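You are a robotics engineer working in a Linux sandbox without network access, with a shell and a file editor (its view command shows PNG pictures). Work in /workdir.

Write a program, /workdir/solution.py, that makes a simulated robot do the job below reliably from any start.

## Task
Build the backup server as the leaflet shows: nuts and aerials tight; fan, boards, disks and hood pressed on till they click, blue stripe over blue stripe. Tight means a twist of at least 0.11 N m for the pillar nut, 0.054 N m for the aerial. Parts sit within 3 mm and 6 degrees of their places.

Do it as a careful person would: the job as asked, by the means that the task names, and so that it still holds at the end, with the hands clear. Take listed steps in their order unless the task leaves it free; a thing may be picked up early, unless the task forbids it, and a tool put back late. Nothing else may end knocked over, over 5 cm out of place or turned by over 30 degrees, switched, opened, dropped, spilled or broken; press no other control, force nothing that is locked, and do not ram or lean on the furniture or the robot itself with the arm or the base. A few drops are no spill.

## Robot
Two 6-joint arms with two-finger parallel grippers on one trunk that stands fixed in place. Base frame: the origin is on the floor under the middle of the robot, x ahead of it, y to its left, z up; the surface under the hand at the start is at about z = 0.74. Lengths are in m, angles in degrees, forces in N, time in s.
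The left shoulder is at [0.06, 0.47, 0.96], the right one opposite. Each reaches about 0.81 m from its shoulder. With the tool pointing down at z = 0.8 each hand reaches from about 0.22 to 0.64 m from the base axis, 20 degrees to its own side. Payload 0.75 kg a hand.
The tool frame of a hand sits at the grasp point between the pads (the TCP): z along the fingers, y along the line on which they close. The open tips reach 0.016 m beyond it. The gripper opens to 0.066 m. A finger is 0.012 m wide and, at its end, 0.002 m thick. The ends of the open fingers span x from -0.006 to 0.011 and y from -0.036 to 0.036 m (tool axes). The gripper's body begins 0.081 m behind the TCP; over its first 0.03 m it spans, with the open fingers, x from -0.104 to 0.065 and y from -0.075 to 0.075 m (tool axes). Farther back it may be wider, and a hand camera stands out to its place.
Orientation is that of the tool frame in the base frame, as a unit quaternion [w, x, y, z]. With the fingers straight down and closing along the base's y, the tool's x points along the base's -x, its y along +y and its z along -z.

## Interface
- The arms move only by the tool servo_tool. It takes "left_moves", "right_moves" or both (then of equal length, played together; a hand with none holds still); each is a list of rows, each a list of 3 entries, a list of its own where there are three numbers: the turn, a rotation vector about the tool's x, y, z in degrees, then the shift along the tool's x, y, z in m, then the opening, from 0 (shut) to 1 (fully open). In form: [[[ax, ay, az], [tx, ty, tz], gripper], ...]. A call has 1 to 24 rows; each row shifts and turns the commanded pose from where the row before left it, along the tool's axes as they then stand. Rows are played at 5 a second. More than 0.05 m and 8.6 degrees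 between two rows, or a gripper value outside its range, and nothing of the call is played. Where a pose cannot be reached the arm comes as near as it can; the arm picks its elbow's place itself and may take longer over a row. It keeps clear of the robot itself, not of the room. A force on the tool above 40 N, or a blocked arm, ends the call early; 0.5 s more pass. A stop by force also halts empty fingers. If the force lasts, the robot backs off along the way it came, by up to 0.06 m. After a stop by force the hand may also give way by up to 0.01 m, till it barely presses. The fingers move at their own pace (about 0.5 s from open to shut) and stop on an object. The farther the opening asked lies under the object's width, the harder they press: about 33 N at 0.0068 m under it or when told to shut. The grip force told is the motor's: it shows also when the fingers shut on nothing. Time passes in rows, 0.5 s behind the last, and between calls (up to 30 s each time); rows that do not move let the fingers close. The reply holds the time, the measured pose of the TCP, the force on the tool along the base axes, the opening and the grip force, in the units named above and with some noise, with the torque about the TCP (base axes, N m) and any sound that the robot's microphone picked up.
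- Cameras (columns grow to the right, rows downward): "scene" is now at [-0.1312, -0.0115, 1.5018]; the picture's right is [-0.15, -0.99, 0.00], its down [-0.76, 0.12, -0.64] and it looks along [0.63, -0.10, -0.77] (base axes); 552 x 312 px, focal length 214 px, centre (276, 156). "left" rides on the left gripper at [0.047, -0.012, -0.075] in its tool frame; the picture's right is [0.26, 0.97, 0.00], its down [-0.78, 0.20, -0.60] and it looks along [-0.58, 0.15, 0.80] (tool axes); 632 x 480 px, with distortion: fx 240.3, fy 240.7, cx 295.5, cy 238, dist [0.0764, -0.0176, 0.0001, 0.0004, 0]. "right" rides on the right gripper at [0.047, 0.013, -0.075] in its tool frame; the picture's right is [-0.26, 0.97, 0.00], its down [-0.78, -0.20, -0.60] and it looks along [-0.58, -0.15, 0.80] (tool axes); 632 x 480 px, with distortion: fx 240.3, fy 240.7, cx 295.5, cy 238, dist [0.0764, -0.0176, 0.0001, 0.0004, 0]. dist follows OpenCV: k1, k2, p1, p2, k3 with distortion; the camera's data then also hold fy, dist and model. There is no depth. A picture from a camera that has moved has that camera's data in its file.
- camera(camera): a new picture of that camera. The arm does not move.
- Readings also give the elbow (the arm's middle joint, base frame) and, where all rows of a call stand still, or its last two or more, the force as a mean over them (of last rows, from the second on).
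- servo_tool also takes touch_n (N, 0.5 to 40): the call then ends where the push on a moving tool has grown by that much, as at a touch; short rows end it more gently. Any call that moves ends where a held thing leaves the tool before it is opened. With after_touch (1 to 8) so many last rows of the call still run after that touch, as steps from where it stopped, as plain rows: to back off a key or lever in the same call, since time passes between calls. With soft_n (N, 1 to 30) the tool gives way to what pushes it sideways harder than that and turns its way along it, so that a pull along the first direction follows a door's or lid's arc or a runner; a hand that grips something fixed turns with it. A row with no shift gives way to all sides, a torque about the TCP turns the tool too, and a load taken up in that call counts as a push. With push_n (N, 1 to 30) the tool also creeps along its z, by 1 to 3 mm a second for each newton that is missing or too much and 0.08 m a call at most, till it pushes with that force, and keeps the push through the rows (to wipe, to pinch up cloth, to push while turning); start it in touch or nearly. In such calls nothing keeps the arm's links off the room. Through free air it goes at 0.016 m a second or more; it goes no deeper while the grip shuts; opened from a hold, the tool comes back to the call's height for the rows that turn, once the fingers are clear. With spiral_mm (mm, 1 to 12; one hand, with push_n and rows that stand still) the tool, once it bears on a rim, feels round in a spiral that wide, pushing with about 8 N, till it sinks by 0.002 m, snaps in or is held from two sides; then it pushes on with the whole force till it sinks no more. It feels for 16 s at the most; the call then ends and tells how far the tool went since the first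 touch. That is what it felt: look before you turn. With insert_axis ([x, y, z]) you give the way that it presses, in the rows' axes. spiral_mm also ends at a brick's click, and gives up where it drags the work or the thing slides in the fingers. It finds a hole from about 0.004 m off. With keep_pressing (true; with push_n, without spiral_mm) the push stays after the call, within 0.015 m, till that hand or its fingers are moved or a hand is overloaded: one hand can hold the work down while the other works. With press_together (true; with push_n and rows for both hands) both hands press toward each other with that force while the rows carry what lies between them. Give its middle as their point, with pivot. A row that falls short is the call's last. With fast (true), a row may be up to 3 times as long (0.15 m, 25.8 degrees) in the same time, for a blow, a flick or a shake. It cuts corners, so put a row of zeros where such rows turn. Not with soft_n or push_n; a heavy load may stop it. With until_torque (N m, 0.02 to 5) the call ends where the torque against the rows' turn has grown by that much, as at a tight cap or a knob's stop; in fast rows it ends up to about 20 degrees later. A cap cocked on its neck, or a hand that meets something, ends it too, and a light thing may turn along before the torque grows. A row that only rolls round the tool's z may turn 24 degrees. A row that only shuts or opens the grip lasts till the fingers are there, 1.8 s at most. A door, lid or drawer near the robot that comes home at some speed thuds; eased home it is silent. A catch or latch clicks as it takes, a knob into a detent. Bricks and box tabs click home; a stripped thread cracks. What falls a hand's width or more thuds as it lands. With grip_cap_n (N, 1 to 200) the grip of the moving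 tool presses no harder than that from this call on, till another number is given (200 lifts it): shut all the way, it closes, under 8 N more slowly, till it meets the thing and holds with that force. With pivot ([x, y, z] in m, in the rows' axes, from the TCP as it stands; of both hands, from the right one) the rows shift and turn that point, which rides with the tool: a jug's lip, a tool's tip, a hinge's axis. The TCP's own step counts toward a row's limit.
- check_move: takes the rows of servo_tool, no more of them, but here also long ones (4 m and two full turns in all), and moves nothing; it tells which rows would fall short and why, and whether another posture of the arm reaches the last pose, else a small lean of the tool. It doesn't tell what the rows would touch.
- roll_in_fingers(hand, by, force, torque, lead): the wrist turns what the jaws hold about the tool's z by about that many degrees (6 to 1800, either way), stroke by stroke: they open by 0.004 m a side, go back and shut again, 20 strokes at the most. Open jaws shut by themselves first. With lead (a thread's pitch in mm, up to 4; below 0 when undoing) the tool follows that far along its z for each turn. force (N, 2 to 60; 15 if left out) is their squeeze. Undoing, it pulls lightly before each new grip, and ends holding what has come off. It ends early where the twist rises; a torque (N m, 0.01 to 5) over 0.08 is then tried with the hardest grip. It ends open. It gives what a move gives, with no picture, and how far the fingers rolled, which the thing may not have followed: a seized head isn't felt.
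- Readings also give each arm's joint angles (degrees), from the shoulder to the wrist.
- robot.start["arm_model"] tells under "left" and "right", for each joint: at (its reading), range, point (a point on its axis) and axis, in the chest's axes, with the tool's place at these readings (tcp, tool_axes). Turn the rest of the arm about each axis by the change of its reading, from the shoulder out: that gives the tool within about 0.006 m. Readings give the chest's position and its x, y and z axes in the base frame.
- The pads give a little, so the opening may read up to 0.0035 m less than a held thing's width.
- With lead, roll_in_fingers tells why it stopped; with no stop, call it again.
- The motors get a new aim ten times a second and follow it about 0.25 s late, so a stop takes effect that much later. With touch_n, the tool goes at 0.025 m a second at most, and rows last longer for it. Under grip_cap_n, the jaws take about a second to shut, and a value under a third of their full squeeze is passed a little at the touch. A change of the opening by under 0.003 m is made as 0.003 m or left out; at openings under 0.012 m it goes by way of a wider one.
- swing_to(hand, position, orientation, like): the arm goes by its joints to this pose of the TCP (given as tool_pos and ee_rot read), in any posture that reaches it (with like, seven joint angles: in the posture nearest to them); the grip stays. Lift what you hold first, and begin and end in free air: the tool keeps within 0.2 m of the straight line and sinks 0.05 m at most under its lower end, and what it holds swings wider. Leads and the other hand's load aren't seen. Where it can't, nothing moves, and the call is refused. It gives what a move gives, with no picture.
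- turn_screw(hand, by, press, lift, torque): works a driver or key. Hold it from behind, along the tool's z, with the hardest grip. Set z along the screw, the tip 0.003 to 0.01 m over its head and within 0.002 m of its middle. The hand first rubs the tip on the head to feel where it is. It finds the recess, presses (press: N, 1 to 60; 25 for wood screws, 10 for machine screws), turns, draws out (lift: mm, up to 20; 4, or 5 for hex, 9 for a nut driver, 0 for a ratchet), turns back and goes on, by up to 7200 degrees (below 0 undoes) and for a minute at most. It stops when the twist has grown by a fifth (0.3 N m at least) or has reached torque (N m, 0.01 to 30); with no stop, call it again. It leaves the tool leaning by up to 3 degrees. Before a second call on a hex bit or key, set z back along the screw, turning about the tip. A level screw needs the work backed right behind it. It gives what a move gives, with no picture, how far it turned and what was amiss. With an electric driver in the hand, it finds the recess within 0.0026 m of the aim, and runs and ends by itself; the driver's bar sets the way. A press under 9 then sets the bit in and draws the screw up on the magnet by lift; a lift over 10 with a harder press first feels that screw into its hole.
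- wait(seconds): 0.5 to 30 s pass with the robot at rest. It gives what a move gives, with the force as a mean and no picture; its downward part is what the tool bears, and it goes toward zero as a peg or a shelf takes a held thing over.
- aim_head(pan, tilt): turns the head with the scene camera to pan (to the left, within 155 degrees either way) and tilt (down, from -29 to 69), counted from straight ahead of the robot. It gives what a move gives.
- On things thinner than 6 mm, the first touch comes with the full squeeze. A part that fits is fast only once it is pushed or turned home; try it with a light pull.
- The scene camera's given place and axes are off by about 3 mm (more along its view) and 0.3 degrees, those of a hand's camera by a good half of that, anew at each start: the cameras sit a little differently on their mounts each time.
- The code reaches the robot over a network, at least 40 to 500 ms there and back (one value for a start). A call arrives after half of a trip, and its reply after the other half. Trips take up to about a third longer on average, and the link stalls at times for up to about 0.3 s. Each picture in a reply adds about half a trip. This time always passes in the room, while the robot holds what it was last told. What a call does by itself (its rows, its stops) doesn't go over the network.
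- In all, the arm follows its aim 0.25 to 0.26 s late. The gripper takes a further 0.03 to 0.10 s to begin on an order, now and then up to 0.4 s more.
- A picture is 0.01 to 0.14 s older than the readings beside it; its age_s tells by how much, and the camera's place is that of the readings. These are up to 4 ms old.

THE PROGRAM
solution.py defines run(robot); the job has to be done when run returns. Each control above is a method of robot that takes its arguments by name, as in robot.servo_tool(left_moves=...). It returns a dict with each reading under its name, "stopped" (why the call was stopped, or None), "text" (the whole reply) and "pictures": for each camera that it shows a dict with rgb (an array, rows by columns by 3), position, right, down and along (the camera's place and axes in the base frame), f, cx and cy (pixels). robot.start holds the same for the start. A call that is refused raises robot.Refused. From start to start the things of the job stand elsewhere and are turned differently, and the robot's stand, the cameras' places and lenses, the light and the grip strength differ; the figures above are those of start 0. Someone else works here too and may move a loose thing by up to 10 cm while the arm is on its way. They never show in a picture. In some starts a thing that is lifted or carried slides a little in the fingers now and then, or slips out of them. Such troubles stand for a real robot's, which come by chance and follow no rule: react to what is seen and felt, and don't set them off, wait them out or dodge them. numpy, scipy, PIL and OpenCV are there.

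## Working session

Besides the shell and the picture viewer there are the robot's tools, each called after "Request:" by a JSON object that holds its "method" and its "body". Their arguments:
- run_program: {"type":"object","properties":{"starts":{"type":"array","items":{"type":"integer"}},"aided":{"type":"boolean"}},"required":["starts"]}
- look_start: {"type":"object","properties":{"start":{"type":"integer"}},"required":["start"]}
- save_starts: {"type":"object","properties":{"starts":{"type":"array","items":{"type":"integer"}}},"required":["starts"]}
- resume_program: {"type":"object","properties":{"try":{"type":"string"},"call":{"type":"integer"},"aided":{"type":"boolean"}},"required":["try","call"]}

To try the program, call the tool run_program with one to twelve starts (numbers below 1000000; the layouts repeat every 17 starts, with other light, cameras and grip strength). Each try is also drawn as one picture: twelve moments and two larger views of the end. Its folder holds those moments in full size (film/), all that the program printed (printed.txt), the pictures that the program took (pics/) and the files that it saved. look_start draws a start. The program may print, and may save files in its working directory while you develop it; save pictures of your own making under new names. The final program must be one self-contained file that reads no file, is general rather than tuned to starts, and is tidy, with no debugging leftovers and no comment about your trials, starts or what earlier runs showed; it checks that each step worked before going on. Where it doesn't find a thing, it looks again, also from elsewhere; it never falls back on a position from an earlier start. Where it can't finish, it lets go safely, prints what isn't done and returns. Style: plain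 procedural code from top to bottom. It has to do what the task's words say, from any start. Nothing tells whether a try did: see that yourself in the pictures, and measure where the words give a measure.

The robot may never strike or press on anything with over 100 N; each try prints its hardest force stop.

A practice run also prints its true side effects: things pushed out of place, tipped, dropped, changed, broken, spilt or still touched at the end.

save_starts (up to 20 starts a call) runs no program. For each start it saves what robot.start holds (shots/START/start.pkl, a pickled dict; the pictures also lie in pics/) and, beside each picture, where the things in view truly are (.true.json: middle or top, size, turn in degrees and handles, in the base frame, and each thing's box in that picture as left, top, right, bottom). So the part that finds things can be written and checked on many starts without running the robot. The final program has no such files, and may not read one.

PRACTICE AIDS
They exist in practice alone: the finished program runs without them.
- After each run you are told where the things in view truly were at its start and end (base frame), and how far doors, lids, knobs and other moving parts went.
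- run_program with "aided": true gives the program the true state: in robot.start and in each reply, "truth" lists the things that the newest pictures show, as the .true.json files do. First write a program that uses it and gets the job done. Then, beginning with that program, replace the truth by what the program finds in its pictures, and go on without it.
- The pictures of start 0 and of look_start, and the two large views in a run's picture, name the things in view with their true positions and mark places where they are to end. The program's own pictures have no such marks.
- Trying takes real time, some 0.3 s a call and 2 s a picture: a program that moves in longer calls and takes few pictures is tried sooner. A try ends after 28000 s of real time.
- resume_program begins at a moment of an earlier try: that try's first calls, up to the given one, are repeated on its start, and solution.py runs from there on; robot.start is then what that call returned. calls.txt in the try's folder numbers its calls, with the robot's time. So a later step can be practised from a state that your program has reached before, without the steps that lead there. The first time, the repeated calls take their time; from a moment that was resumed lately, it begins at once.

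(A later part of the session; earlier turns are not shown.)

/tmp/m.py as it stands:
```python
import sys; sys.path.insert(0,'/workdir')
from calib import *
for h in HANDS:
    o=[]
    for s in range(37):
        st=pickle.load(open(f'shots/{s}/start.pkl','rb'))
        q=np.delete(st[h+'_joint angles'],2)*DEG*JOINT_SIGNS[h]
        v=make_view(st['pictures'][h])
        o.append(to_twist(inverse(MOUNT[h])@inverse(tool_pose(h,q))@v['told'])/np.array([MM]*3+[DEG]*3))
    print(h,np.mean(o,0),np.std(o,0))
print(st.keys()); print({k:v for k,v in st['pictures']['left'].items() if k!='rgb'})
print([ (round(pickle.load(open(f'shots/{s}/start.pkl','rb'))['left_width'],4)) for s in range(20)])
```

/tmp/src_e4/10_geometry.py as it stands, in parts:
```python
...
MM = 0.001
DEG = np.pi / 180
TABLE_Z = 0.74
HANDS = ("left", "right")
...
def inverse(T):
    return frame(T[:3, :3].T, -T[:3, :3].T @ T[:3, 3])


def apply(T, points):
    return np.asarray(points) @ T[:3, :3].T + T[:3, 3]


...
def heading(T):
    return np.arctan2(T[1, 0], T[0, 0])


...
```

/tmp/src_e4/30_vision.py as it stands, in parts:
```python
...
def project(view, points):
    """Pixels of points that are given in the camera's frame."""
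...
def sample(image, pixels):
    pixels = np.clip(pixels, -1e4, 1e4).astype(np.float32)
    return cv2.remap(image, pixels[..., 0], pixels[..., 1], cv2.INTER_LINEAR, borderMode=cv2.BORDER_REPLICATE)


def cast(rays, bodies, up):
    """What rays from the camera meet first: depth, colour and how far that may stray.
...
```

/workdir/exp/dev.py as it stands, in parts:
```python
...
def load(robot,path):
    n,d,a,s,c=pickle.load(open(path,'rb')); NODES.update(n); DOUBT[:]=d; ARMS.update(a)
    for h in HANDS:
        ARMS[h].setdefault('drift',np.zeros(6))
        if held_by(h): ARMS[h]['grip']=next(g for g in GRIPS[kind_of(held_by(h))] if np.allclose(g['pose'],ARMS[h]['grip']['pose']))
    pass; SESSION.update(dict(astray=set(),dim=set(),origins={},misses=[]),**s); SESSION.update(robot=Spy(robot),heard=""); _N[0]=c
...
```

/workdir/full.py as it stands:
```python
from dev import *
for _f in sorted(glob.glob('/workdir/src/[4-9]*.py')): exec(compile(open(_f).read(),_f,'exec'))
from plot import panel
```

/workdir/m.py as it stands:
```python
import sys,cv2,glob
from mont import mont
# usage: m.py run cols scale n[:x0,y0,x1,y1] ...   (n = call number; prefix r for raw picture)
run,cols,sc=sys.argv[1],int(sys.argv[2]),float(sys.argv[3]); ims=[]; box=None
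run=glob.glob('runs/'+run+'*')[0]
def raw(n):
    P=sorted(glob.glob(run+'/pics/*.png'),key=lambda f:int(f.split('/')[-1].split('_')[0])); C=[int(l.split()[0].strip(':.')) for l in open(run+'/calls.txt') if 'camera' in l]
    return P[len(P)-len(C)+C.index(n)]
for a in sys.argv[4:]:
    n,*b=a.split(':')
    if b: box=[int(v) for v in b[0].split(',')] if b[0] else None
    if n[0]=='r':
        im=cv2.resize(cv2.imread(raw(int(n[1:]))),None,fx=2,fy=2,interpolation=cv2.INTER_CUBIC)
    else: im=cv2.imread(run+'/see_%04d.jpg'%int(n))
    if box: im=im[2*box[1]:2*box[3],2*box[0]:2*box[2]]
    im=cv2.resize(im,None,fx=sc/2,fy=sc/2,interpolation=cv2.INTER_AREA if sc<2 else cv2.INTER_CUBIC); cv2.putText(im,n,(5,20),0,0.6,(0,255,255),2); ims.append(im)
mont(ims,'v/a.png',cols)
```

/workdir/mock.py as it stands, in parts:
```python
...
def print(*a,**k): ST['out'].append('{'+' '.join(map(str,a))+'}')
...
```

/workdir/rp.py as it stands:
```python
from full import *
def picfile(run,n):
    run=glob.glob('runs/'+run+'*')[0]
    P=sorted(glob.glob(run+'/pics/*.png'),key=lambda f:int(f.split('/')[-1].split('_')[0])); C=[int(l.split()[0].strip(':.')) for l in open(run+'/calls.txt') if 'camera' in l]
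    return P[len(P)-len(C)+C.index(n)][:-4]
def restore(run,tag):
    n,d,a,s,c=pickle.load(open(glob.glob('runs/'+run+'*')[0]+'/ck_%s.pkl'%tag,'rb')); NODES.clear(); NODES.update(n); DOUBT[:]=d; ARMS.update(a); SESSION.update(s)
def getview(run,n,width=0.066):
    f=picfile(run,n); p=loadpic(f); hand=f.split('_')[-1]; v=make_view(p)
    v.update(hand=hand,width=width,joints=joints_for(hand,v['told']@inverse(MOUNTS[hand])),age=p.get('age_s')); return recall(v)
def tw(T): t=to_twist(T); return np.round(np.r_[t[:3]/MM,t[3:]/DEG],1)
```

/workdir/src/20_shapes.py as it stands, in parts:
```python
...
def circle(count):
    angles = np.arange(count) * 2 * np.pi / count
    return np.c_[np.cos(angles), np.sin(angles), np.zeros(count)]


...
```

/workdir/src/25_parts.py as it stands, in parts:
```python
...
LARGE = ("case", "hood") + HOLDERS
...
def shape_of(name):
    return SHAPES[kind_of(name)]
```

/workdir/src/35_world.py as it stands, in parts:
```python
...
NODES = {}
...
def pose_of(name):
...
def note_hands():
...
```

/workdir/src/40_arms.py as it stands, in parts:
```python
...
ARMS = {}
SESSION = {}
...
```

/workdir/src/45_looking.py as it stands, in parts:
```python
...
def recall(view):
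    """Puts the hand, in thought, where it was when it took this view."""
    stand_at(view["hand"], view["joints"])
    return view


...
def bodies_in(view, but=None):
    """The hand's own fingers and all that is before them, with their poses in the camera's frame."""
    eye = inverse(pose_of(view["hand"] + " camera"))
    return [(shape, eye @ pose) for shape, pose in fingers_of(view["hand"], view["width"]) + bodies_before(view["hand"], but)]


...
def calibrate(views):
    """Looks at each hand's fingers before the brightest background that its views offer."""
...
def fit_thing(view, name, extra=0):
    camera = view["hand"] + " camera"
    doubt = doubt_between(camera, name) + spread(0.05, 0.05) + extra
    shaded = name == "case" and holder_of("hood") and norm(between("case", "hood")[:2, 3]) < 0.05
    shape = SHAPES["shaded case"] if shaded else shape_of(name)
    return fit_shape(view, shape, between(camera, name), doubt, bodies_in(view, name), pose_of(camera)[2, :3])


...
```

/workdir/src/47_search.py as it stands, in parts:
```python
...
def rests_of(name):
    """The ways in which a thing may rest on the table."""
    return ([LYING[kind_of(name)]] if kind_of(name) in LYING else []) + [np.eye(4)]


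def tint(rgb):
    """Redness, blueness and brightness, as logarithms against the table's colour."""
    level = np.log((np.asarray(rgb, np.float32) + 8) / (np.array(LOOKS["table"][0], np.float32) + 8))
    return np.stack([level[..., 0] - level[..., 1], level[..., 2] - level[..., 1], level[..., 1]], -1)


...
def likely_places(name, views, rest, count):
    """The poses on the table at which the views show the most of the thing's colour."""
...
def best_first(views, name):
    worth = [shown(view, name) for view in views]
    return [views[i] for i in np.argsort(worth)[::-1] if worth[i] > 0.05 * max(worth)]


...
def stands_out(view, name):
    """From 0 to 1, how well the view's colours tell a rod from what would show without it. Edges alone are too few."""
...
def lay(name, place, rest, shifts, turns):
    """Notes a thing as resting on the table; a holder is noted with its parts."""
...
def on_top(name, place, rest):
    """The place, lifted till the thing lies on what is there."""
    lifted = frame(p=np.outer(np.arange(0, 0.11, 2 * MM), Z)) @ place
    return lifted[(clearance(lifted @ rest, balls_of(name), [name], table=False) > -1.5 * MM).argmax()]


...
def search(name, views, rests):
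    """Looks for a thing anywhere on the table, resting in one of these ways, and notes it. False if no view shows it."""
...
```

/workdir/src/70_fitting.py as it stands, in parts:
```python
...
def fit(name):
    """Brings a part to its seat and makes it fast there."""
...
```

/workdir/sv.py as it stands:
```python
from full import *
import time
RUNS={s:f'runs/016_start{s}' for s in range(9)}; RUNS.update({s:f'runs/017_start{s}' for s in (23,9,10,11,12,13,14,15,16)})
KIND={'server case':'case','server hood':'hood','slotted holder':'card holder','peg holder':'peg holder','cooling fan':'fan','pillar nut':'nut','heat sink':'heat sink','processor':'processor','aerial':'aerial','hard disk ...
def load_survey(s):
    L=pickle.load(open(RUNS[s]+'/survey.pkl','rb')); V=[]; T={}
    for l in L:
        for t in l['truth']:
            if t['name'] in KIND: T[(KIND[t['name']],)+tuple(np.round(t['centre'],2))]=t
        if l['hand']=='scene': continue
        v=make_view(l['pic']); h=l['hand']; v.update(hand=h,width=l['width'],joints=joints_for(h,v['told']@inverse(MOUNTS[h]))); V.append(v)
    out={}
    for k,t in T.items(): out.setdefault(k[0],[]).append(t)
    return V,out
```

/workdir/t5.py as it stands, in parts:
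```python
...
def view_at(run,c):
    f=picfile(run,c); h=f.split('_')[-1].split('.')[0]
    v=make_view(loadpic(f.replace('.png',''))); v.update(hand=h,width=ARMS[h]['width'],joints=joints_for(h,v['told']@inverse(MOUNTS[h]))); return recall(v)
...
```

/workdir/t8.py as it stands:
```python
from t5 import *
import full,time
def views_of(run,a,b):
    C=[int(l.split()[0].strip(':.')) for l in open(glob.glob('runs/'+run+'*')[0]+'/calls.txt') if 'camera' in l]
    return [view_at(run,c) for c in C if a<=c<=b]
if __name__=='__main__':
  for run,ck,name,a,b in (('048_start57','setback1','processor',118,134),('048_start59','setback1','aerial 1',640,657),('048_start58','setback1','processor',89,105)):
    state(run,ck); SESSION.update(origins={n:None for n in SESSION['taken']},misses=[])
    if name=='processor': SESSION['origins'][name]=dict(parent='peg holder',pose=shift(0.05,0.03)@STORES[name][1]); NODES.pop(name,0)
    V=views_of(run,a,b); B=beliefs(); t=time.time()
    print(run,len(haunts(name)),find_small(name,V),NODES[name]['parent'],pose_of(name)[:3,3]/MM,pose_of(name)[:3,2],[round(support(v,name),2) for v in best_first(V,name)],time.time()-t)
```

```bash
cd /workdir && grep camera runs/055_start73/calls.txt | cut -d' ' -f1 | tr '\n' ' '; cat t_search.py | head -50; python3 - <<'E'
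import json,glob
for s in (5,22):
    for f in glob.glob(f'/workdir/shots/{s}/**/*scene*.true.json',recursive=True):
        d=json.load(open(f)); d=d if isinstance(d,list) else d.get('things',d)
        print(s,[t for t in d if 'nut' in t['name']])
E
```

```text
8 11 14 17 23 26 29 35 38 41 44 50 53 56 from sv import *
def err(name,P,T):
    k=kind_of(name); c=apply(P,(shape_of(name)['low']+shape_of(name)['high'])/2)
    t=min(T[k],key=lambda t:norm(t['centre'][:2]-c[:2])); sym={'fan':90,'heat sink':180,'nut':360}.get(k,360)
    dy=(heading(P)/DEG-t['yaw']+sym/2)%sym-sym/2 if k!='nut' else np.arccos(P[2,2])/DEG-t['tilt']
    return '%d,%d,%d/%d'%(*np.round((c-t['centre'])*1000,0),round(dy))
def survey_offline(s):
    SESSION.update(origins={},misses=[]); [ARMS.setdefault(h,dict(width=0.066)) for h in HANDS]
    V,T=load_survey(s); note_hands()
    calibrate(V)
    N=('case','hood','card holder','peg holder','fan','heat sink','nut 1','nut 2')
    ok=[search(name,V,rests_of(name)[:1]) for name in N]
    think_again(V)
    return V,T,N,ok
if __name__=='__main__':
  ims=[]
  for s in map(int,sys.argv[1:]):
    t0=time.time(); V,T,N,ok=survey_offline(s)
    print(s,' '.join(n[:4]+':'+(err(n,pose_of(n),T) if o else 'MISSING') for n,o in zip(N,ok)),round(time.time()-t0),flush=True)
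    if all(ok):
        map_the_table(V); pickle.dump((NODES,DOUBT,dict(SESSION)),open(f'/tmp/world{s}.pkl','wb'))
5 [{'name': 'pillar nut', 'centre': [0.335, -0.102, 0.747], 'size': [0.016, 0.016, 0.034], 'yaw': 130.0, 'tilt': 83, 'foot_top_z': [0.736, 0.758]}, {'name': 'pillar nut', 'centre': [0.358, -0.289, 0.753], 'size': [0.016, 0.016, 0.034], 'yaw': 172.0, 'tilt': 110, 'foot_top_z': [0.738, 0.768]}]
22 [{'name': 'pillar nut', 'centre': [0.335, -0.102, 0.747], 'size': [0.016, 0.016, 0.034], 'yaw': 130.0, 'tilt': 83, 'foot_top_z': [0.736, 0.758], 'box': [303, 153, 313, 157]}, {'name': 'pillar nut', 'centre': [0.358, -0.289, 0.753], 'size': [0.016, 0.016, 0.034], 'yaw': 172.0, 'tilt': 110, 'foot_top_z': [0.738, 0.768], 'box': [354, 145, 362, 154]}]
```

```bash
cd /workdir && python3 m.py 055_start73 3 0.9 r23 r26 r29 r50 r53 r56; cat t5.py t9.py
```

```text
import sys,glob,pickle
from full import *
from rp import picfile
from sv import loadpic
np.set_printoptions(precision=1,suppress=True,linewidth=200)
def state(run,ck):
    n,d,a,s,c=pickle.load(open(glob.glob('runs/'+run+'*')[0]+'/ck_%s.pkl'%ck,'rb')); NODES.clear(); NODES.update(n); DOUBT[:]=d; ARMS.update(a); SESSION.update(s)
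    b=SESSION['bare']; SESSION['near']=0.14+0.003*np.flatnonzero((b>0).any(1))[0]; return c
def view_at(run,c):
    f=picfile(run,c); h=f.split('_')[-1].split('.')[0]
    v=make_view(loadpic(f.replace('.png',''))); v.update(hand=h,width=ARMS[h]['width'],joints=joints_for(h,v['told']@inverse(MOUNTS[h]))); return recall(v)
if __name__=='__main__':
  for run,ck,name in (('047_start51','setback1','case'),('047_start51','setback2','case'),('047_start54','setback2','case'),('047_start54','setback6','hood')):
    c=state(run,ck); v=view_at(run,c); f=fit_thing(v,name); print(run,c,name,'%.2f'%f['share'],len(f['edges']['points']),f['twist']/np.r_[[MM]*3,[DEG]*3],np.sqrt(np.diag(np.linalg.inv(f['told']+f['trust'])))/np.r_[[MM]*3,[DEG]*3])
    if name=='case':
        notice(v,'case'); f=fit_thing(v,'hood',slip('right' if holder_of('hood')=='right' else 'left',1.5,2)); print('   hood','%.2f'%f['share'],len(f['edges']['points']),f['twist']/np.r_[[MM]*3,[DEG]*3])
from t8 import *
state('048_start59','setback1'); SESSION.update(origins={n:None for n in SESSION['taken']},misses=[])
V=views_of('048_start59',640,657); name='aerial 1'
m=table_map(V,'black',0.008,name); m2=covered("hood",0)*table_map(V,'black',pose_of("hood")[2,3]-TABLE_Z+0.094,name)
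ims=[np.dstack([(a*255).clip(0,255).astype(np.uint8)]*3) for a in (m,m2,(SESSION['bare']>0)*1.0)]
for rest in rests_of(name):
    print([np.round(p[0][:2,3]/MM) for p in likely_places(name,V,rest,5)])
    B=beliefs(); print([(round(t[0],2),np.round(t[1][:3,3]/MM)) for t in trial_places(name,V,rest)]); believe(*B)
top=cv2.resize(np.hstack(ims),None,fx=2,fy=2,interpolation=cv2.INTER_NEAREST)
row=np.hstack([cv2.resize(v['rgb'][...,::-1],(top.shape[1]//4,360)) for v in V[:4]])
row2=np.hstack([cv2.resize(v['rgb'][...,::-1],(top.shape[1]//4,360)) for v in (V[4:]+V[:1])[:4]])
w=min(row.shape[1],top.shape[1])
cv2.imwrite('v/a.png',cv2.resize(np.vstack([top[:,:w],row[:,:w],row2[:,:w]]),None,fx=0.75,fy=0.75,interpolation=cv2.INTER_AREA))
```

View /workdir/v/a.png

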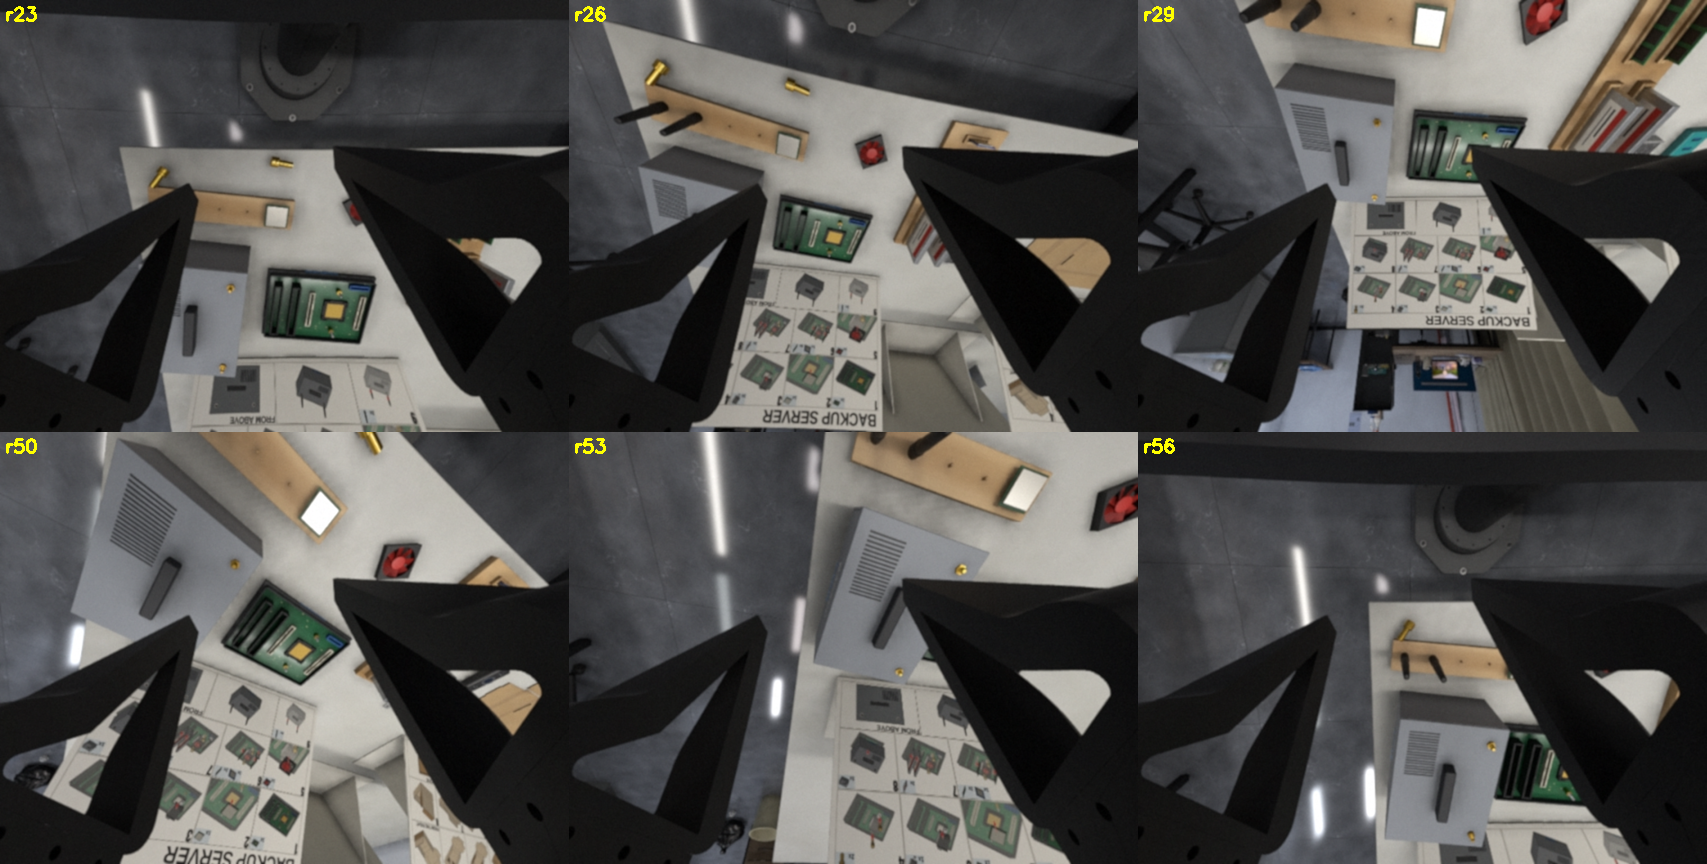

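```bash
cd /workdir && cat t8.py; cat > t13.py <<'E'
from t5 import *
SESSION.update(origins={},misses=[],dim=set(),astray=set()); [ARMS.setdefault(h,dict(width=0.066)) for h in HANDS]
note_hands()
run='055_start73'
V=[view_at(run,c) for c in (8,11,14,17,23,26,29)]
calibrate(V)
for name in LARGE+('fan','heat sink','nut 1'): print(name,search(name,V,rests_of(name)[:1]))
name='nut 2'; rest=rests_of(name)[0]
print(pose_of('nut 1')[:3,3]/MM)
for places in likely_places(name,V,rest,3):
    print('place',places[0][:3,3]/MM)
    tops=[on_top(name,p,rest) for p in places]; places=[t for t in tops if t[2,3]>TABLE_Z+4*MM]+places
    lay(name,places[0],rest,4,9)
    for view in best_first(V,name)[:2]:
        for place in places:
            lay(name,place,rest,4,9); fit=fit_thing(recall(view),name)
            if fit:
                NODES[name]['pose']=P=pose_of(view['hand']+' camera')@fit['pose']
                print('  ',V.index(view) if 0 else '',place[2,3].round(3),round(heading(place)/DEG),'share %.2f n %d out %.2f'%(fit['share'],len(fit['edges']['points']),stands_out(view,name)),P[:3,3]/MM,np.arccos(P[2,2])/DEG)
E
python3 t13.py
```

```text
from t5 import *
import full,time
def views_of(run,a,b):
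    C=[int(l.split()[0].strip(':.')) for l in open(glob.glob('runs/'+run+'*')[0]+'/calls.txt') if 'camera' in l]
    return [view_at(run,c) for c in C if a<=c<=b]
if __name__=='__main__':
  for run,ck,name,a,b in (('048_start57','setback1','processor',118,134),('048_start59','setback1','aerial 1',640,657),('048_start58','setback1','processor',89,105)):
    state(run,ck); SESSION.update(origins={n:None for n in SESSION['taken']},misses=[])
    if name=='processor': SESSION['origins'][name]=dict(parent='peg holder',pose=shift(0.05,0.03)@STORES[name][1]); NODES.pop(name,0)
    V=views_of(run,a,b); B=beliefs(); t=time.time()
    print(run,len(haunts(name)),find_small(name,V),NODES[name]['parent'],pose_of(name)[:3,3]/MM,pose_of(name)[:3,2],[round(support(v,name),2) for v in best_first(V,name)],time.time()-t)
case True
hood True
card holder True
peg holder True
fan True
heat sink True
nut 1 True
[ 374.  -307.   743.5]
place [ 338. -102.  740.]
    0.74 90 share 0.43 n 24 out 0.00 [ 332.5 -120.2  746.6] 80.80363547543021
    0.74 -90 share 0.79 n 23 out 0.00 [340.9 -87.5 744.1] 84.59658662204974
    0.74 90 share 0.40 n 25 out 0.00 [ 339.5 -121.5  746.6] 88.49166311256896
    0.74 -90 share 0.66 n 32 out 0.00 [341.4 -86.8 749.4] 91.40110579867608
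place [620.   0. 740.]
    0.756 55 share 0.40 n 13 out 0.00 [611.8 -15.6 766. ] 116.16258061320498
    0.756 -125 share 0.53 n 13 out 0.00 [628.9  12.4 751.9] 74.67828099986508
place [ 329. -126.  740.]
    0.74 55 share 0.24 n 25 out 0.00 [ 320.7 -135.8  751.1] 90.20408285623368
    0.74 -125 share 0.42 n 24 out 0.00 [339.2 -95.9 747.7] 68.82394655260482
    0.74 55 share 0.25 n 32 out 0.00 [ 325.2 -139.8  744. ] 82.91070346523007
    0.74 -125 share 0.44 n 30 out 0.00 [341.4 -93.3 744.8] 57.08901584018255
```

```bash
cd /workdir && cat >> t13.py <<'E'
places=likely_places(name,V,rest,1)[0]; lay(name,places[1],rest,4,9)
for view in best_first(V,name)[:2]:
    lay(name,places[1],rest,4,9); fit=fit_thing(recall(view),name); NODES[name]['pose']=pose_of(view['hand']+' camera')@fit['pose']
    eye = inverse(pose_of(recall(view)["hand"] + " camera"))
    points = apply(eye @ pose_of(name), np.outer(np.linspace(0.1, 0.9, 12), shape_of(name)["high"] * Z)[:, None] + 2 * MM * circle(4)).reshape(-1,3)
    (depth, there, _), (behind, gone, _) = (cast(points / points[:, 2:], bodies_in(view, but), eye[:3, 2]) for but in (None, name))
    raw=sample(view["image"], project(view, points)[None])[0] / view["gain"]
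    print(depth[::8],behind[::8],there[::8],gone[::8],raw[::8],tint(raw)[::8],tint(there)[0],tint(gone)[0],sep='\n')
E
python3 t13.py | tail -48 | head -30; grep -n "LOOKS = " -A16 src/20_shapes.py; grep -n "def cast" -A28 src/*.py
```

```text
[[175. 177. 170.]
 [175. 177. 170.]
 [175. 177. 170.]
 [175. 177. 170.]
 [175. 177. 170.]
 [175. 177. 170.]]
[[217.6 202.3 132. ]
 [209.5 189.5 107.9]
 [198.6 177.9  99.4]
 [210.9 189.1 104.8]
 [231.9 213.9 133.7]
 [231.9 211.6 128. ]]
[[ 0.1 -0.4  0.1]
 [ 0.1 -0.5  0.1]
 [ 0.1 -0.5  0. ]
 [ 0.1 -0.5  0.1]
 [ 0.1 -0.4  0.2]
 [ 0.1 -0.4  0.2]]
[ 0.2 -1.1 -0.3]
[0. 0. 0.]
[0.3 0.3 0.3 0.3 0.3 0.3]
[inf inf inf inf inf inf]
[[164.3 129.4  34.7]
 [164.3 129.4  34.7]
 [164.3 129.4  34.7]
 [164.3 129.4  34.7]
 [164.3 129.4  34.7]
 [164.3 129.4  34.7]]
[[175. 177. 170.]
 [175. 177. 170.]
6:LOOKS = {
7-    "table": ((175, 177, 170), (175, 177, 170), 25),
8-    "floor": ((45, 45, 48), (45, 45, 48), 100),
9-    "black": ((52, 52, 52), (20, 20, 20), 8),
10-    "board": ((38, 92, 58), (25, 70, 38), 8),
11-    "dark": ((22, 22, 22), (15, 15, 15), 5),
12-    "gold": ((195, 160, 70), (195, 160, 70), 10),
13-    "white": ((195, 193, 175), (75, 78, 62), 10),
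14-    "blue": ((45, 72, 125), (18, 38, 68), 5),
15-    "red": ((150, 42, 42), (105, 25, 25), 10),
16-    "wood": ((180, 142, 98), (110, 80, 48), 10),
17-    "hood": ((122, 130, 143), (58, 58, 60), 10),
18-    "grey": ((78, 78, 78), (26, 26, 26), 8),
19-    "brass": ((165, 130, 35), (135, 105, 20), 30),
20-    "steel": ((190, 190, 190), (115, 115, 112), 60),
21-    "lid": ((205, 205, 205), (40, 80, 52), 30),
22-    "azure": ((70, 100, 170), (30, 45, 90), 8),
src/30_vision.py:39:def cast(rays, bodies, up):
src/30_vision.py-40-    """What rays from the camera meet first: depth, colour and how far that may stray.
src/30_vision.py-41-
src/30_vision.py-42-    bodies: (shape, pose in the camera's frame). up: the vertical in the camera's frame.
src/30_vision.py-43-    """
src/30_vision.py-44-    depth = np.full(len(rays), np.inf)
src/30_vision.py-45-    colour = np.tile(np.array(LOOKS["table"][0], float), (len(rays), 1))
src/30_vision.py-46-    stray = np.full(len(rays), float(LOOKS["table"][2]))
src/30_vision.py-47-    for shape, pose in bodies:
src/30_vision.py-48-        eye = inverse(pose)[:3, 3]
src/30_vision.py-49-        ways = rays @ pose[:3, :3]
src/30_vision.py-50-        ways[np.abs(ways) < 1e-9] = 1e-9
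src/30_vision.py-51-        a, b = (shape["low"] - eye) / ways, (shape["high"] - eye) / ways
src/30_vision.py-52-        near = np.flatnonzero(np.maximum(np.minimum(a, b).max(1), 0) < np.maximum(a, b).min(1))
src/30_vision.py-53-        if not len(near):
src/30_vision.py-54-            continue
src/30_vision.py-55-        normals = shape["planes"][:, :3].astype(np.float32)
src/30_vision.py-56-        facing = ways[near].astype(np.float32) @ normals.T
src/30_vision.py-57-        facing[np.abs(facing) < 1e-9] = 1e-9
src/30_vision.py-58-        reach = -(normals @ eye + shape["planes"][:, 3]).astype(np.float32) / facing
src/30_vision.py-59-        entries = np.where(facing < 0, reach, -np.inf)
src/30_vision.py-60-        enter = np.maximum.reduceat(entries, shape["first"], axis=1)
src/30_vision.py-61-        leave = np.minimum.reduceat(np.where(facing > 0, reach, np.inf), shape["first"], axis=1)
src/30_vision.py-62-        enter[(enter > leave) | (enter < 0)] = np.inf
src/30_vision.py-63-        solid, hit = enter.argmin(1), enter.min(1)
src/30_vision.py-64-        first = hit < depth[near]
src/30_vision.py-65-        face = (entries[first] == hit[first, None]).argmax(1)
src/30_vision.py-66-        level = np.clip(normals[face] @ (up @ pose[:3, :3]), 0, 1)[:, None]
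src/30_vision.py-67-        looks = shape["looks"][solid[first]]
```

```bash
cd /workdir && ls && wc -l src/* && cat src/47_search.py
```

```text
allmock.sh
allplan.sh
an1.py
an2.py
an3.py
an4.py
an_d.py
an_mv.py
an_mv2.py
an_mv3.py
an_mv4.py
an_mv5.py
an_mv6.py
an_n.py
an_p.py
ba0.py
base_explore.py
build.py
c3.py
c4.py
c5.py
c6.py
c_case.py
c_case2.py
c_models.py
c_nut.py
c_nut2.py
c_nut3.py
c_parts.py
c_pts.py
c_pts2.py
cal2.py
calib.py
casefits.pkl
ckcam.py
dev.py
ed.py
exp
fing0.py
fing1.py
fitsag.py
full.py
kerr.py
kin.py
lay.py
lg.sh
m.py
mock.py
models_p.py
mont.py
pics
plot.py
pushes.py
rp.py
runs
shots
solution.py
src
src_old
start0
sv.py
t1.py
t10.py
t11.py
t12.py
t13.py
t2.py
t3.py
t4.py
t5.py
t6.py
t7.py
t8.py
t9.py
t_plan.py
t_search.py
tf.py
tf2.py
truth_tab.py
v
    80 src/10_geometry.py
    60 src/15_kinematics.py
   125 src/20_shapes.py
   119 src/25_parts.py
   230 src/30_vision.py
   172 src/35_world.py
   198 src/40_arms.py
   115 src/42_room.py
   162 src/45_looking.py
   380 src/47_search.py
   198 src/50_grips.py
   113 src/55_case.py
   165 src/60_handling.py
    94 src/65_ways.py
   275 src/70_fitting.py
    70 src/80_job.py
  2556 total


# ---------------------------------------------------------------- searching the table

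CELL = 3 * MM
CELLS = np.stack(np.meshgrid(np.arange(0.14, 0.72, CELL), np.arange(-0.45, 0.60, CELL), indexing="ij"), -1)
LYING = {"nut": at(-20, 0, 4.46) @ spin(Y, 82.3 * DEG), "aerial": at(-40, 0, 7.1) @ spin(Y, 91.8 * DEG)}
# The colour that gives a thing away, the height at which it shows (mm), and the turns that its patch leaves open.
SIGNS = {"case": ("board", 10, (0, 180)), "hood": ("hood", 86, (0, 180)), "card holder": ("wood", 14, (0, 180)),
         "peg holder": ("wood", 14, (0, 180)), "fan": ("red", 10, (0, 22, 45, 67)), "nut": ("brass", 8, (0, 180)),
         "heat sink": ("fins", 20, (0, 22, 45, 67, 90, 112, 135, 157)),
         "aerial": ("black", 8, (0, 180))}


def rests_of(name):
    """The ways in which a thing may rest on the table."""
    return ([LYING[kind_of(name)]] if kind_of(name) in LYING else []) + [np.eye(4)]


def tint(rgb):
    """Redness, blueness and brightness, as logarithms against the table's colour."""
    level = np.log((np.asarray(rgb, np.float32) + 8) / (np.array(LOOKS["table"][0], np.float32) + 8))
    return np.stack([level[..., 0] - level[..., 1], level[..., 2] - level[..., 1], level[..., 1]], -1)


def likeness(view, look):
    """How much each pixel looks like this material, from 0 to 1."""
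    if "tint" not in view:
        view["tint"] = tint(view["image"] / view["gain"].astype(np.float32))
    aim = tint(LOOKS[{"fins": "table", "black": "soot"}.get(look, look)][0])
    colour, strength = view["tint"][..., :2], norm(aim[:2])
    if strength < 0.2:
        off = (view["tint"] - aim) / (0.07 + 0.1 * strength, 0.07 + 0.1 * strength, {"table": 0.5, "hood": 0.3, "black": 0.45}.get(look, 0.7))
    else:
        along, across = colour @ aim[:2] / strength, colour @ (aim[1], -aim[0]) / strength
        off = np.dstack([np.log(np.maximum(along, 1e-3) / strength) / (0.45 if look == "wood" else 0.75),
                         np.arctan2(across, along) / 0.25, (view["tint"][..., 2] - aim[2]) / 0.8])
    like = np.exp(-0.5 * (np.square(np.square(off))).sum(-1)).astype(np.float32)
    if look == "fins":
        grey = np.log(view["rgb"].mean(-1, dtype=np.float32) + 20)
        stripes = cv2.medianBlur(cv2.blur(np.abs(grey - cv2.medianBlur(grey, 5)), (3, 3)), 5)
        like = cv2.blur(like, (5, 5)) * np.clip(stripes / 0.04 - 0.5, 0, 1)
    return like


def camera_of(view):
    node = NODES[view["hand"]]
    return tool_pose(view["hand"], view["joints"] + node["offsets"]) @ NODES[view["hand"] + " camera"]["pose"]


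def table_map(views, look, height, but=None):
    """For each cell of the table, the best likeness that any view shows at this height over it.

    Fingers and shaded walls are black too, so for that look only cells count that nothing known hides.
    """
    points = np.dstack([CELLS, np.full(CELLS.shape[:2], TABLE_Z + height)])
    best = np.zeros(CELLS.shape[:2], np.float32)
    for view in views:
        seen = apply(inverse(camera_of(view)), points)
        pixels = project(view, seen)
        shows = in_picture(view, pixels) & (seen[..., 2] > 0.05)
        if look == "black":
            shows &= SESSION["bare"] > 0.012
            shows[shows] = cast(seen[shows] / seen[shows, 2:], bodies_in(recall(view), but), Z)[0] > seen[shows, 2]
            shows = cv2.erode(shows.astype(np.uint8), np.ones((3, 3)))
        best = np.maximum(best, sample(likeness(view, look), pixels) * shows)
    return best


def stencil(shape, rest, look):
    """The thing from above: positive where it has this look, negative on a band round that patch."""
    size = int(np.abs(apply(rest, [shape["low"], shape["high"]])).max() * 1.5 / CELL + 7)
    inside = np.zeros((2 * size + 1, 2 * size + 1), np.uint8)
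    for solid in [solid for solid in shape["solids"] if solid["look"] == look or solid["seen"] == 1]:
        outline = apply(rest, solid_corners(solid))[:, 1::-1] / CELL + size
        cv2.fillConvexPoly(inside, cv2.convexHull(np.round(outline * 16).astype(np.int32)), int(solid["look"] == look), shift=4)
    outer = cv2.fillConvexPoly(inside.copy(), cv2.convexHull(cv2.findNonZero(inside)), 1)
    band = cv2.dilate(outer, np.ones((11, 11))) - cv2.dilate(outer, np.ones((3, 3)))
    return (inside / inside.sum() - band / band.sum()).astype(np.float32)


def likely_places(name, views, rest, count):
    """The poses on the table at which the views show the most of the thing's colour."""
    look, height, turns = SIGNS[kind_of(name)]
    found = table_map(views, look, height * MM, name)
    for thing in THINGS:
        if thing in NODES and not rides_on(thing, name) and pose_of(thing)[2, 3] < TABLE_Z + 0.05:
            if SIGNS.get(kind_of(thing), ("",))[0] == look or kind_of(thing) in ("hood", "disk"):
                found[covered(thing, CELL)] = 0
    if kind_of(name) == "aerial":
        found += covered("hood", 0) * table_map(views, look, pose_of("hood")[2, 3] - TABLE_Z + (86 + height) * MM, name)
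    kernel = stencil(shape_of(name), rest, look)
    yaws = np.arange(0, 360 if name == "case" else 180, 5 if len(turns) < 3 else 30)
    middle = (len(kernel) // 2,) * 2
    scores = np.array([cv2.filter2D(found, -1, cv2.warpAffine(kernel, cv2.getRotationMatrix2D(middle, float(yaw), 1), kernel.shape),
                                    borderType=cv2.BORDER_CONSTANT) for yaw in yaws])
    best, places = scores.max(0), []
    while len(places) < count and best.max() > 0.15:
        cell = np.unravel_index(best.argmax(), best.shape)
        places.append([flat(*CELLS[cell], (yaws[scores[:, cell[0], cell[1]].argmax()] + extra) * DEG) for extra in turns])
        best[norm(CELLS - CELLS[cell]) < 0.025] = 0
    return places


def best_first(views, name):
    worth = [shown(view, name) for view in views]
    return [views[i] for i in np.argsort(worth)[::-1] if worth[i] > 0.05 * max(worth)]


def support(view, name):
    """The share of a thing's edges that the view shows at their places."""
    eye = inverse(pose_of(recall(view)["hand"] + " camera"))
    pose = eye @ pose_of(name)
    edges = visible_edges(view, shape_of(name), pose, bodies_in(view), eye[:3, 2])
    if len(edges["points"]) < 8:
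        return 0.25
    find_edges(view, edges, pose, 4)
    return edge_misfit(view, edges, pose, 2.5)[1].mean()


def stands_out(view, name):
    """From 0 to 1, how well the view's colours tell a rod from what would show without it. Edges alone are too few."""
    if kind_of(name) not in RODS:
        return 1.0
    eye = inverse(pose_of(recall(view)["hand"] + " camera"))
    points = apply(eye @ pose_of(name), np.outer(np.linspace(0.1, 0.9, 12), shape_of(name)["high"] * Z)[:, None] + 2 * MM * circle(4))
    points = points.reshape(-1, 3)
    (depth, there, _), (behind, gone, _) = (cast(points / points[:, 2:], bodies_in(view, but), eye[:3, 2]) for but in (None, name))
    seen, there, gone = tint(sample(view["image"], project(view, points)[None])[0] / view["gain"]), tint(there), tint(gone)
    votes = np.sign(norm(seen - gone) - norm(seen - there)) * (norm(there - gone) > 0.6)
    return np.clip(2.5 * votes[depth < behind].sum() / max((depth < behind).sum(), 8), 0, 1)


def stored_in(holder):
    return [part for part in STORES if STORES[part][0] == holder and part not in SESSION["origins"]]


def lay(name, place, rest, shifts, turns):
    """Notes a thing as resting on the table; a holder is noted with its parts."""
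    rolls = kind_of(name) in RODS and rest[2, 2] < 0.9
    note(name, None, place @ rest,
         spread_about(inverse(rest), (shifts, shifts, 7 if rolls else 0.2), (0.1, 15 if rolls else 0.1, turns)))
    for part in stored_in(name):
        note(part, name, STORES[part][1], spread((0.5, 0.5, 0.2), 1.0))


def on_top(name, place, rest):
    """The place, lifted till the thing lies on what is there."""
    lifted = frame(p=np.outer(np.arange(0, 0.11, 2 * MM), Z)) @ place
    return lifted[(clearance(lifted @ rest, balls_of(name), [name], table=False) > -1.5 * MM).argmax()]


def credit(name):
    """How credible a thing is where it is noted: not at all where its twin is, and less where the fingers have missed it."""
    if any(kind_of(twin) == kind_of(name) and norm(between(twin, name)[:3, 3]) < 8 * MM
           for twin in THINGS if twin in NODES and twin != name):
        return 0
    return 0.75 ** sum(missed == name and norm(place - pose_of(name)[:3, 3]) < 0.012 for missed, place in SESSION["misses"])


def trial_places(name, views, rest):
    """Fits a thing at its likely places. Gives each one that a view bears out, with its score."""
    trials, turns = [], 3 if name in LARGE else 9
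    for places in likely_places(name, views, rest, 3):
        if name not in LARGE:
            tops = [on_top(name, place, rest) for place in places]
            places = [top for top in tops if top[2, 3] > TABLE_Z + 4 * MM] + places
        lay(name, places[0], rest, 4, turns)
        for view in best_first(views, name)[:1 if name in LARGE else 2]:
            for place in places:
                lay(name, place, rest, 4, turns)
                fit = fit_thing(recall(view), name)
                if fit is not None and fit["share"] > 0.3:
                    NODES[name]["pose"] = pose_of(view["hand"] + " camera") @ fit["pose"]
                    shares = [fit["share"]] + [support(view, part) for part in stored_in(name)]
                    score = np.mean(shares) * (1 - 5 / len(fit["edges"]["points"])) * stands_out(view, name)
                    trials += [(score * credit(name), place, rest, turns)] if score > 0.36 and credit(name) else []
        if trials and max(trial[0] for trial in trials) > 0.62:
            break
    return trials


def search(name, views, rests):
    """Looks for a thing anywhere on the table, resting in one of these ways, and notes it. False if no view shows it."""
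    before = beliefs()
    trials = [trial for rest in rests for trial in trial_places(name, views, rest)]
    if not trials:
        believe(*before)
        return False
    place, rest, turns = max(trials, key=lambda trial: trial[0])[1:]
    lay(name, place, rest, 4, turns)
    for view in best_first(views, name):
        notice(recall(view), name)
    return True


def ground(name):
    """Takes in that a loose part touches what lies under it."""
    drops = np.arange(10, -18, -0.25) * MM
    gaps = clearance(frame(p=np.outer(drops, Z)) @ pose_of(name), balls_of(name), [name])
    clear = gaps > min(gaps[0] - 0.1 * MM, 0)
    if not clear.all():
        level = frame(pose_of(name)[:3, :3].T)
        insist(None, name, above(pose_of(name), drops[clear.argmin()]), spread_about(level, (50, 50, 0.4), 90))


def think_again(views):
    """Goes through the views once more from the present estimate, which is now near enough for every fit."""
    DOUBT[:] = 0
    for hand in HANDS:
        loosen(hand, WOBBLE)
        loosen(hand + " camera", MOUNT_DOUBT)
        loosen(hand + " joints", 0.15 * OFFSETS_DOUBT)
    calibrate(views)
    found = [name for name in THINGS if name in NODES and NODES[name]["parent"] is None]
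    for name in found:
        rest = rests_of(name)[0]
        lay(name, pose_of(name) @ inverse(rest), rest, 4, 3)
    for name in found:
        for view in best_first(views, name):
            notice(recall(view), name)
        if kind_of(name) in RODS:
            ground(name)


def distance_from(cells):
    return cv2.distanceTransform((~cells).astype(np.uint8), cv2.DIST_L2, 5) * CELL


def covered(name, margin, pose=None):
    """The cells of the table that lie under a thing or within this margin of it."""
    shape, pose = shape_of(name), pose_of(name) if pose is None else pose
    corners = apply(pose, shape["low"] + (shape["high"] - shape["low"]) * np.array(list(np.ndindex(2, 2, 2))))
    cells = np.zeros(CELLS.shape[:2], np.uint8)
    cv2.fillConvexPoly(cells, cv2.convexHull(np.round((corners[:, :2] - CELLS[0, 0])[:, ::-1] / CELL).astype(np.int32)), 1)
    return distance_from(cells > 0) <= margin


def map_the_table(views):
    """Notes for each cell how far it is from the table's edges and from things that are no part of the job."""
    bare = table_map(views, "table", 0) > 0.3
    under = np.any([covered(name, 0) for name in THINGS], axis=0)
    rows, columns = np.flatnonzero(under.any(1)), np.flatnonzero(under.any(0))
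    SESSION["far"] = CELLS[rows[-1], 0, 0] + 0.01
    bare |= np.any([covered(name, 0.045 if name == "hood" else 0.02) for name in THINGS], axis=0)
    near = np.flatnonzero(bare[:, columns[0]:columns[-1]].mean(1) > 0.75)[0]
    SESSION["near"] = CELLS[near, 0, 0]
    bare[:near] = bare[rows[-1] + 4:] = bare[:, :max(columns[0] - 3, 0)] = False
    bare = cv2.medianBlur(bare.astype(np.uint8), 5)
    SESSION["bare"] = cv2.distanceTransform(np.pad(bare, 1), cv2.DIST_L2, 5)[1:-1, 1:-1] * CELL


def camera_at(x, y, z, tip, swivel):
    """A hand's camera that looks down, tipped forward and swivelled by so many degrees."""
    return frame(turn(Z, swivel * DEG) @ turn(Y, -tip * DEG) @ np.array([[0, 1, 0], [1, 0, 0], [0, 0, -1]]), (x, y, z))


LOOKOUTS = ({"left": ((0.30, 0.13, 1.09, 22, 0), (0.31, 0.10, 1.12, 48, -10), (0.33, 0.33, 1.12, 50, 5), (0.29, 0.32, 1.13, 28, 0)),
             "right": ((0.30, -0.13, 1.09, 20, 0), (0.28, -0.06, 1.12, 38, 10), (0.34, -0.14, 1.12, 52, 0))},
            {"left": ((0.42, 0.19, 1.08, 38, -30), (0.47, 0.32, 1.08, 34, 0), (0.29, 0.05, 1.08, 24, -20), (0.38, 0.46, 1.10, 25, 0)),
             "right": ((0.42, -0.19, 1.08, 38, 30), (0.47, -0.33, 1.08, 32, 10), (0.30, -0.30, 1.08, 15, 0))})


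def views_from(lookouts):
    views = []
    for hand in HANDS:
        if held_by(hand) != "hood":
            park(other(hand))
            if not held_by(hand):
                set_width(hand, FULL_WIDTH)
            for lookout in lookouts[hand]:
                travel(hand, joints_for(hand, camera_at(*lookout) @ inverse(MOUNTS[hand])))
                views.append(take_view(hand))
            park(hand)
    return views


def first_survey():
    """Finds all that the job needs, and maps the table."""
    views = []
    for lookouts in LOOKOUTS:
        views += views_from(lookouts)
        calibrate(views)
        missing = [name for name in LARGE + ("fan", "heat sink", "nut 1", "nut 2")
                   if name not in NODES and not search(name, views, rests_of(name)[:1])]
        if not missing:
            think_again(views)
            map_the_table(views)
        back_to_now()
        if not missing:
            return
    raise Trouble("not found: " + ", ".join(missing))


def still_near(name, views):
    """Looks for a thing within a few centimetres of where it was."""
    face = face_of(name)
    return any([notice(recall(view), face, creep(shifts, shifts / 2), name)
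                for view, shifts in zip(best_first(views, face), (8, 2, 2))])


def sits_on_seat(name):
    """True if a part stands on its seat, whether fast or not."""
    offs = np.array([to_twist(pose) for pose in inverse(SEATS[name][1]) @ between(SEATS[name][0], name) @ seat_turns(name)])
    return norm(offs * (1, 1, 0.5, 0.02, 0.02, 0.01)).min() < 3.5 * MM


def find_large(name, views):
    """Notes where the views show the case, the hood or a holder that has gone astray. False if they do not."""
    if name in NODES and still_near(name, views):
        return True
    if face_of(name) == name:
        return search(name, views, rests_of(name))
    seat = SEATS["hood"][1]
    if not search("hood", views, [seat]):
        return False
    note("case", None, pose_of("hood") @ inverse(seat), creep(2, 1))
    note("hood", "case", seat, spread(0.2, 0.1))
    return True


def haunts(name):
    """Where a part may be (parent, pose, doubt): where it was, where it was taken from, and on its seat.

    The processor has no colour that gives it away, so it is also tried all round those places.
    """
    base, seat = SEATS[name]
    nodes = [node for node in (NODES.get(name), SESSION["origins"].get(name)) if node]
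    if name in SESSION["origins"] and (base == "case" or in_place(base)):
        nodes.append(dict(parent=base, pose=seat @ shift(z=2 * MM)))
    places = [(node["parent"], node["pose"], spread(2, 3)) for node in nodes]
    if name == "processor":
        ends, spots = np.array([(pose_of(parent) @ pose)[:2, 3] for parent, pose, _ in places]), CELLS[::12, ::12].reshape(-1, 2)
        near = (norm(spots[:, None] - ends).mean(1) < norm(ends - ends.mean(0)).mean() + 0.08) & (SESSION["bare"][::12, ::12].ravel() > 0)
        places += [(None, on_top(name, flat(*spot, 0), np.eye(4)), spread((8, 8, 1), (0.5, 0.5, 18))) for spot in spots[near]]
    return places


def find_small(name, views):
    """Notes where the views best show a part that has gone astray. False if nowhere."""
    before, trials, base = beliefs(), [], SEATS[name][0]
    for haunt in haunts(name) + [None]:
        believe(*before)
        if haunt:
            note(name, *haunt)
            found = any([notice(recall(view), name) for view in best_first(views, name)[:2]])
        else:
            found = kind_of(name) in SIGNS and search(name, views, rests_of(name))
        share = np.mean([support(view, name) * stands_out(view, name) for view in best_first(views, name)[:2]] or 0) if found else 0
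        trials += [(share * credit(name), beliefs())] if share > 0.4 and credit(name) else []
    believe(*max(trials, key=lambda trial: trial[0])[1] if trials else before)
    if trials and base in NODES and sits_on_seat(name):
        attach(name, base)
    elif trials and NODES[name]["parent"] in (None, base):
        attach(name, None)
        ground(name)
    if trials:
        SESSION["origins"].setdefault(name, dict(NODES[name]))
    return bool(trials)


def find_strays():
    """Looks all over the table for the things that have gone astray."""
    views = []
    for lookouts in LOOKOUTS:
        if not SESSION["astray"]:
            return
        views += views_from(lookouts)
        for name in LARGE:
            if name not in SESSION["astray"] and NODES[name]["parent"] is None:
                still_near(name, views)
        for name in sorted(SESSION["astray"], key=lambda name: (name not in LARGE, THINGS.index(name))):
            was = pose_of(name)[:3, 3] if name in NODES else np.zeros(3)
            if (find_large if name in LARGE else find_small)(name, views):
                SESSION["astray"].remove(name)
                if norm(pose_of(name)[:3, 3] - was) < 5 * MM and name not in [missed for missed, _ in SESSION["misses"]]:
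                    SESSION["dim"].add(name)
        back_to_now()
    if SESSION["astray"]:
        raise Trouble("nowhere to be seen: " + ", ".join(SESSION["astray"]))
```

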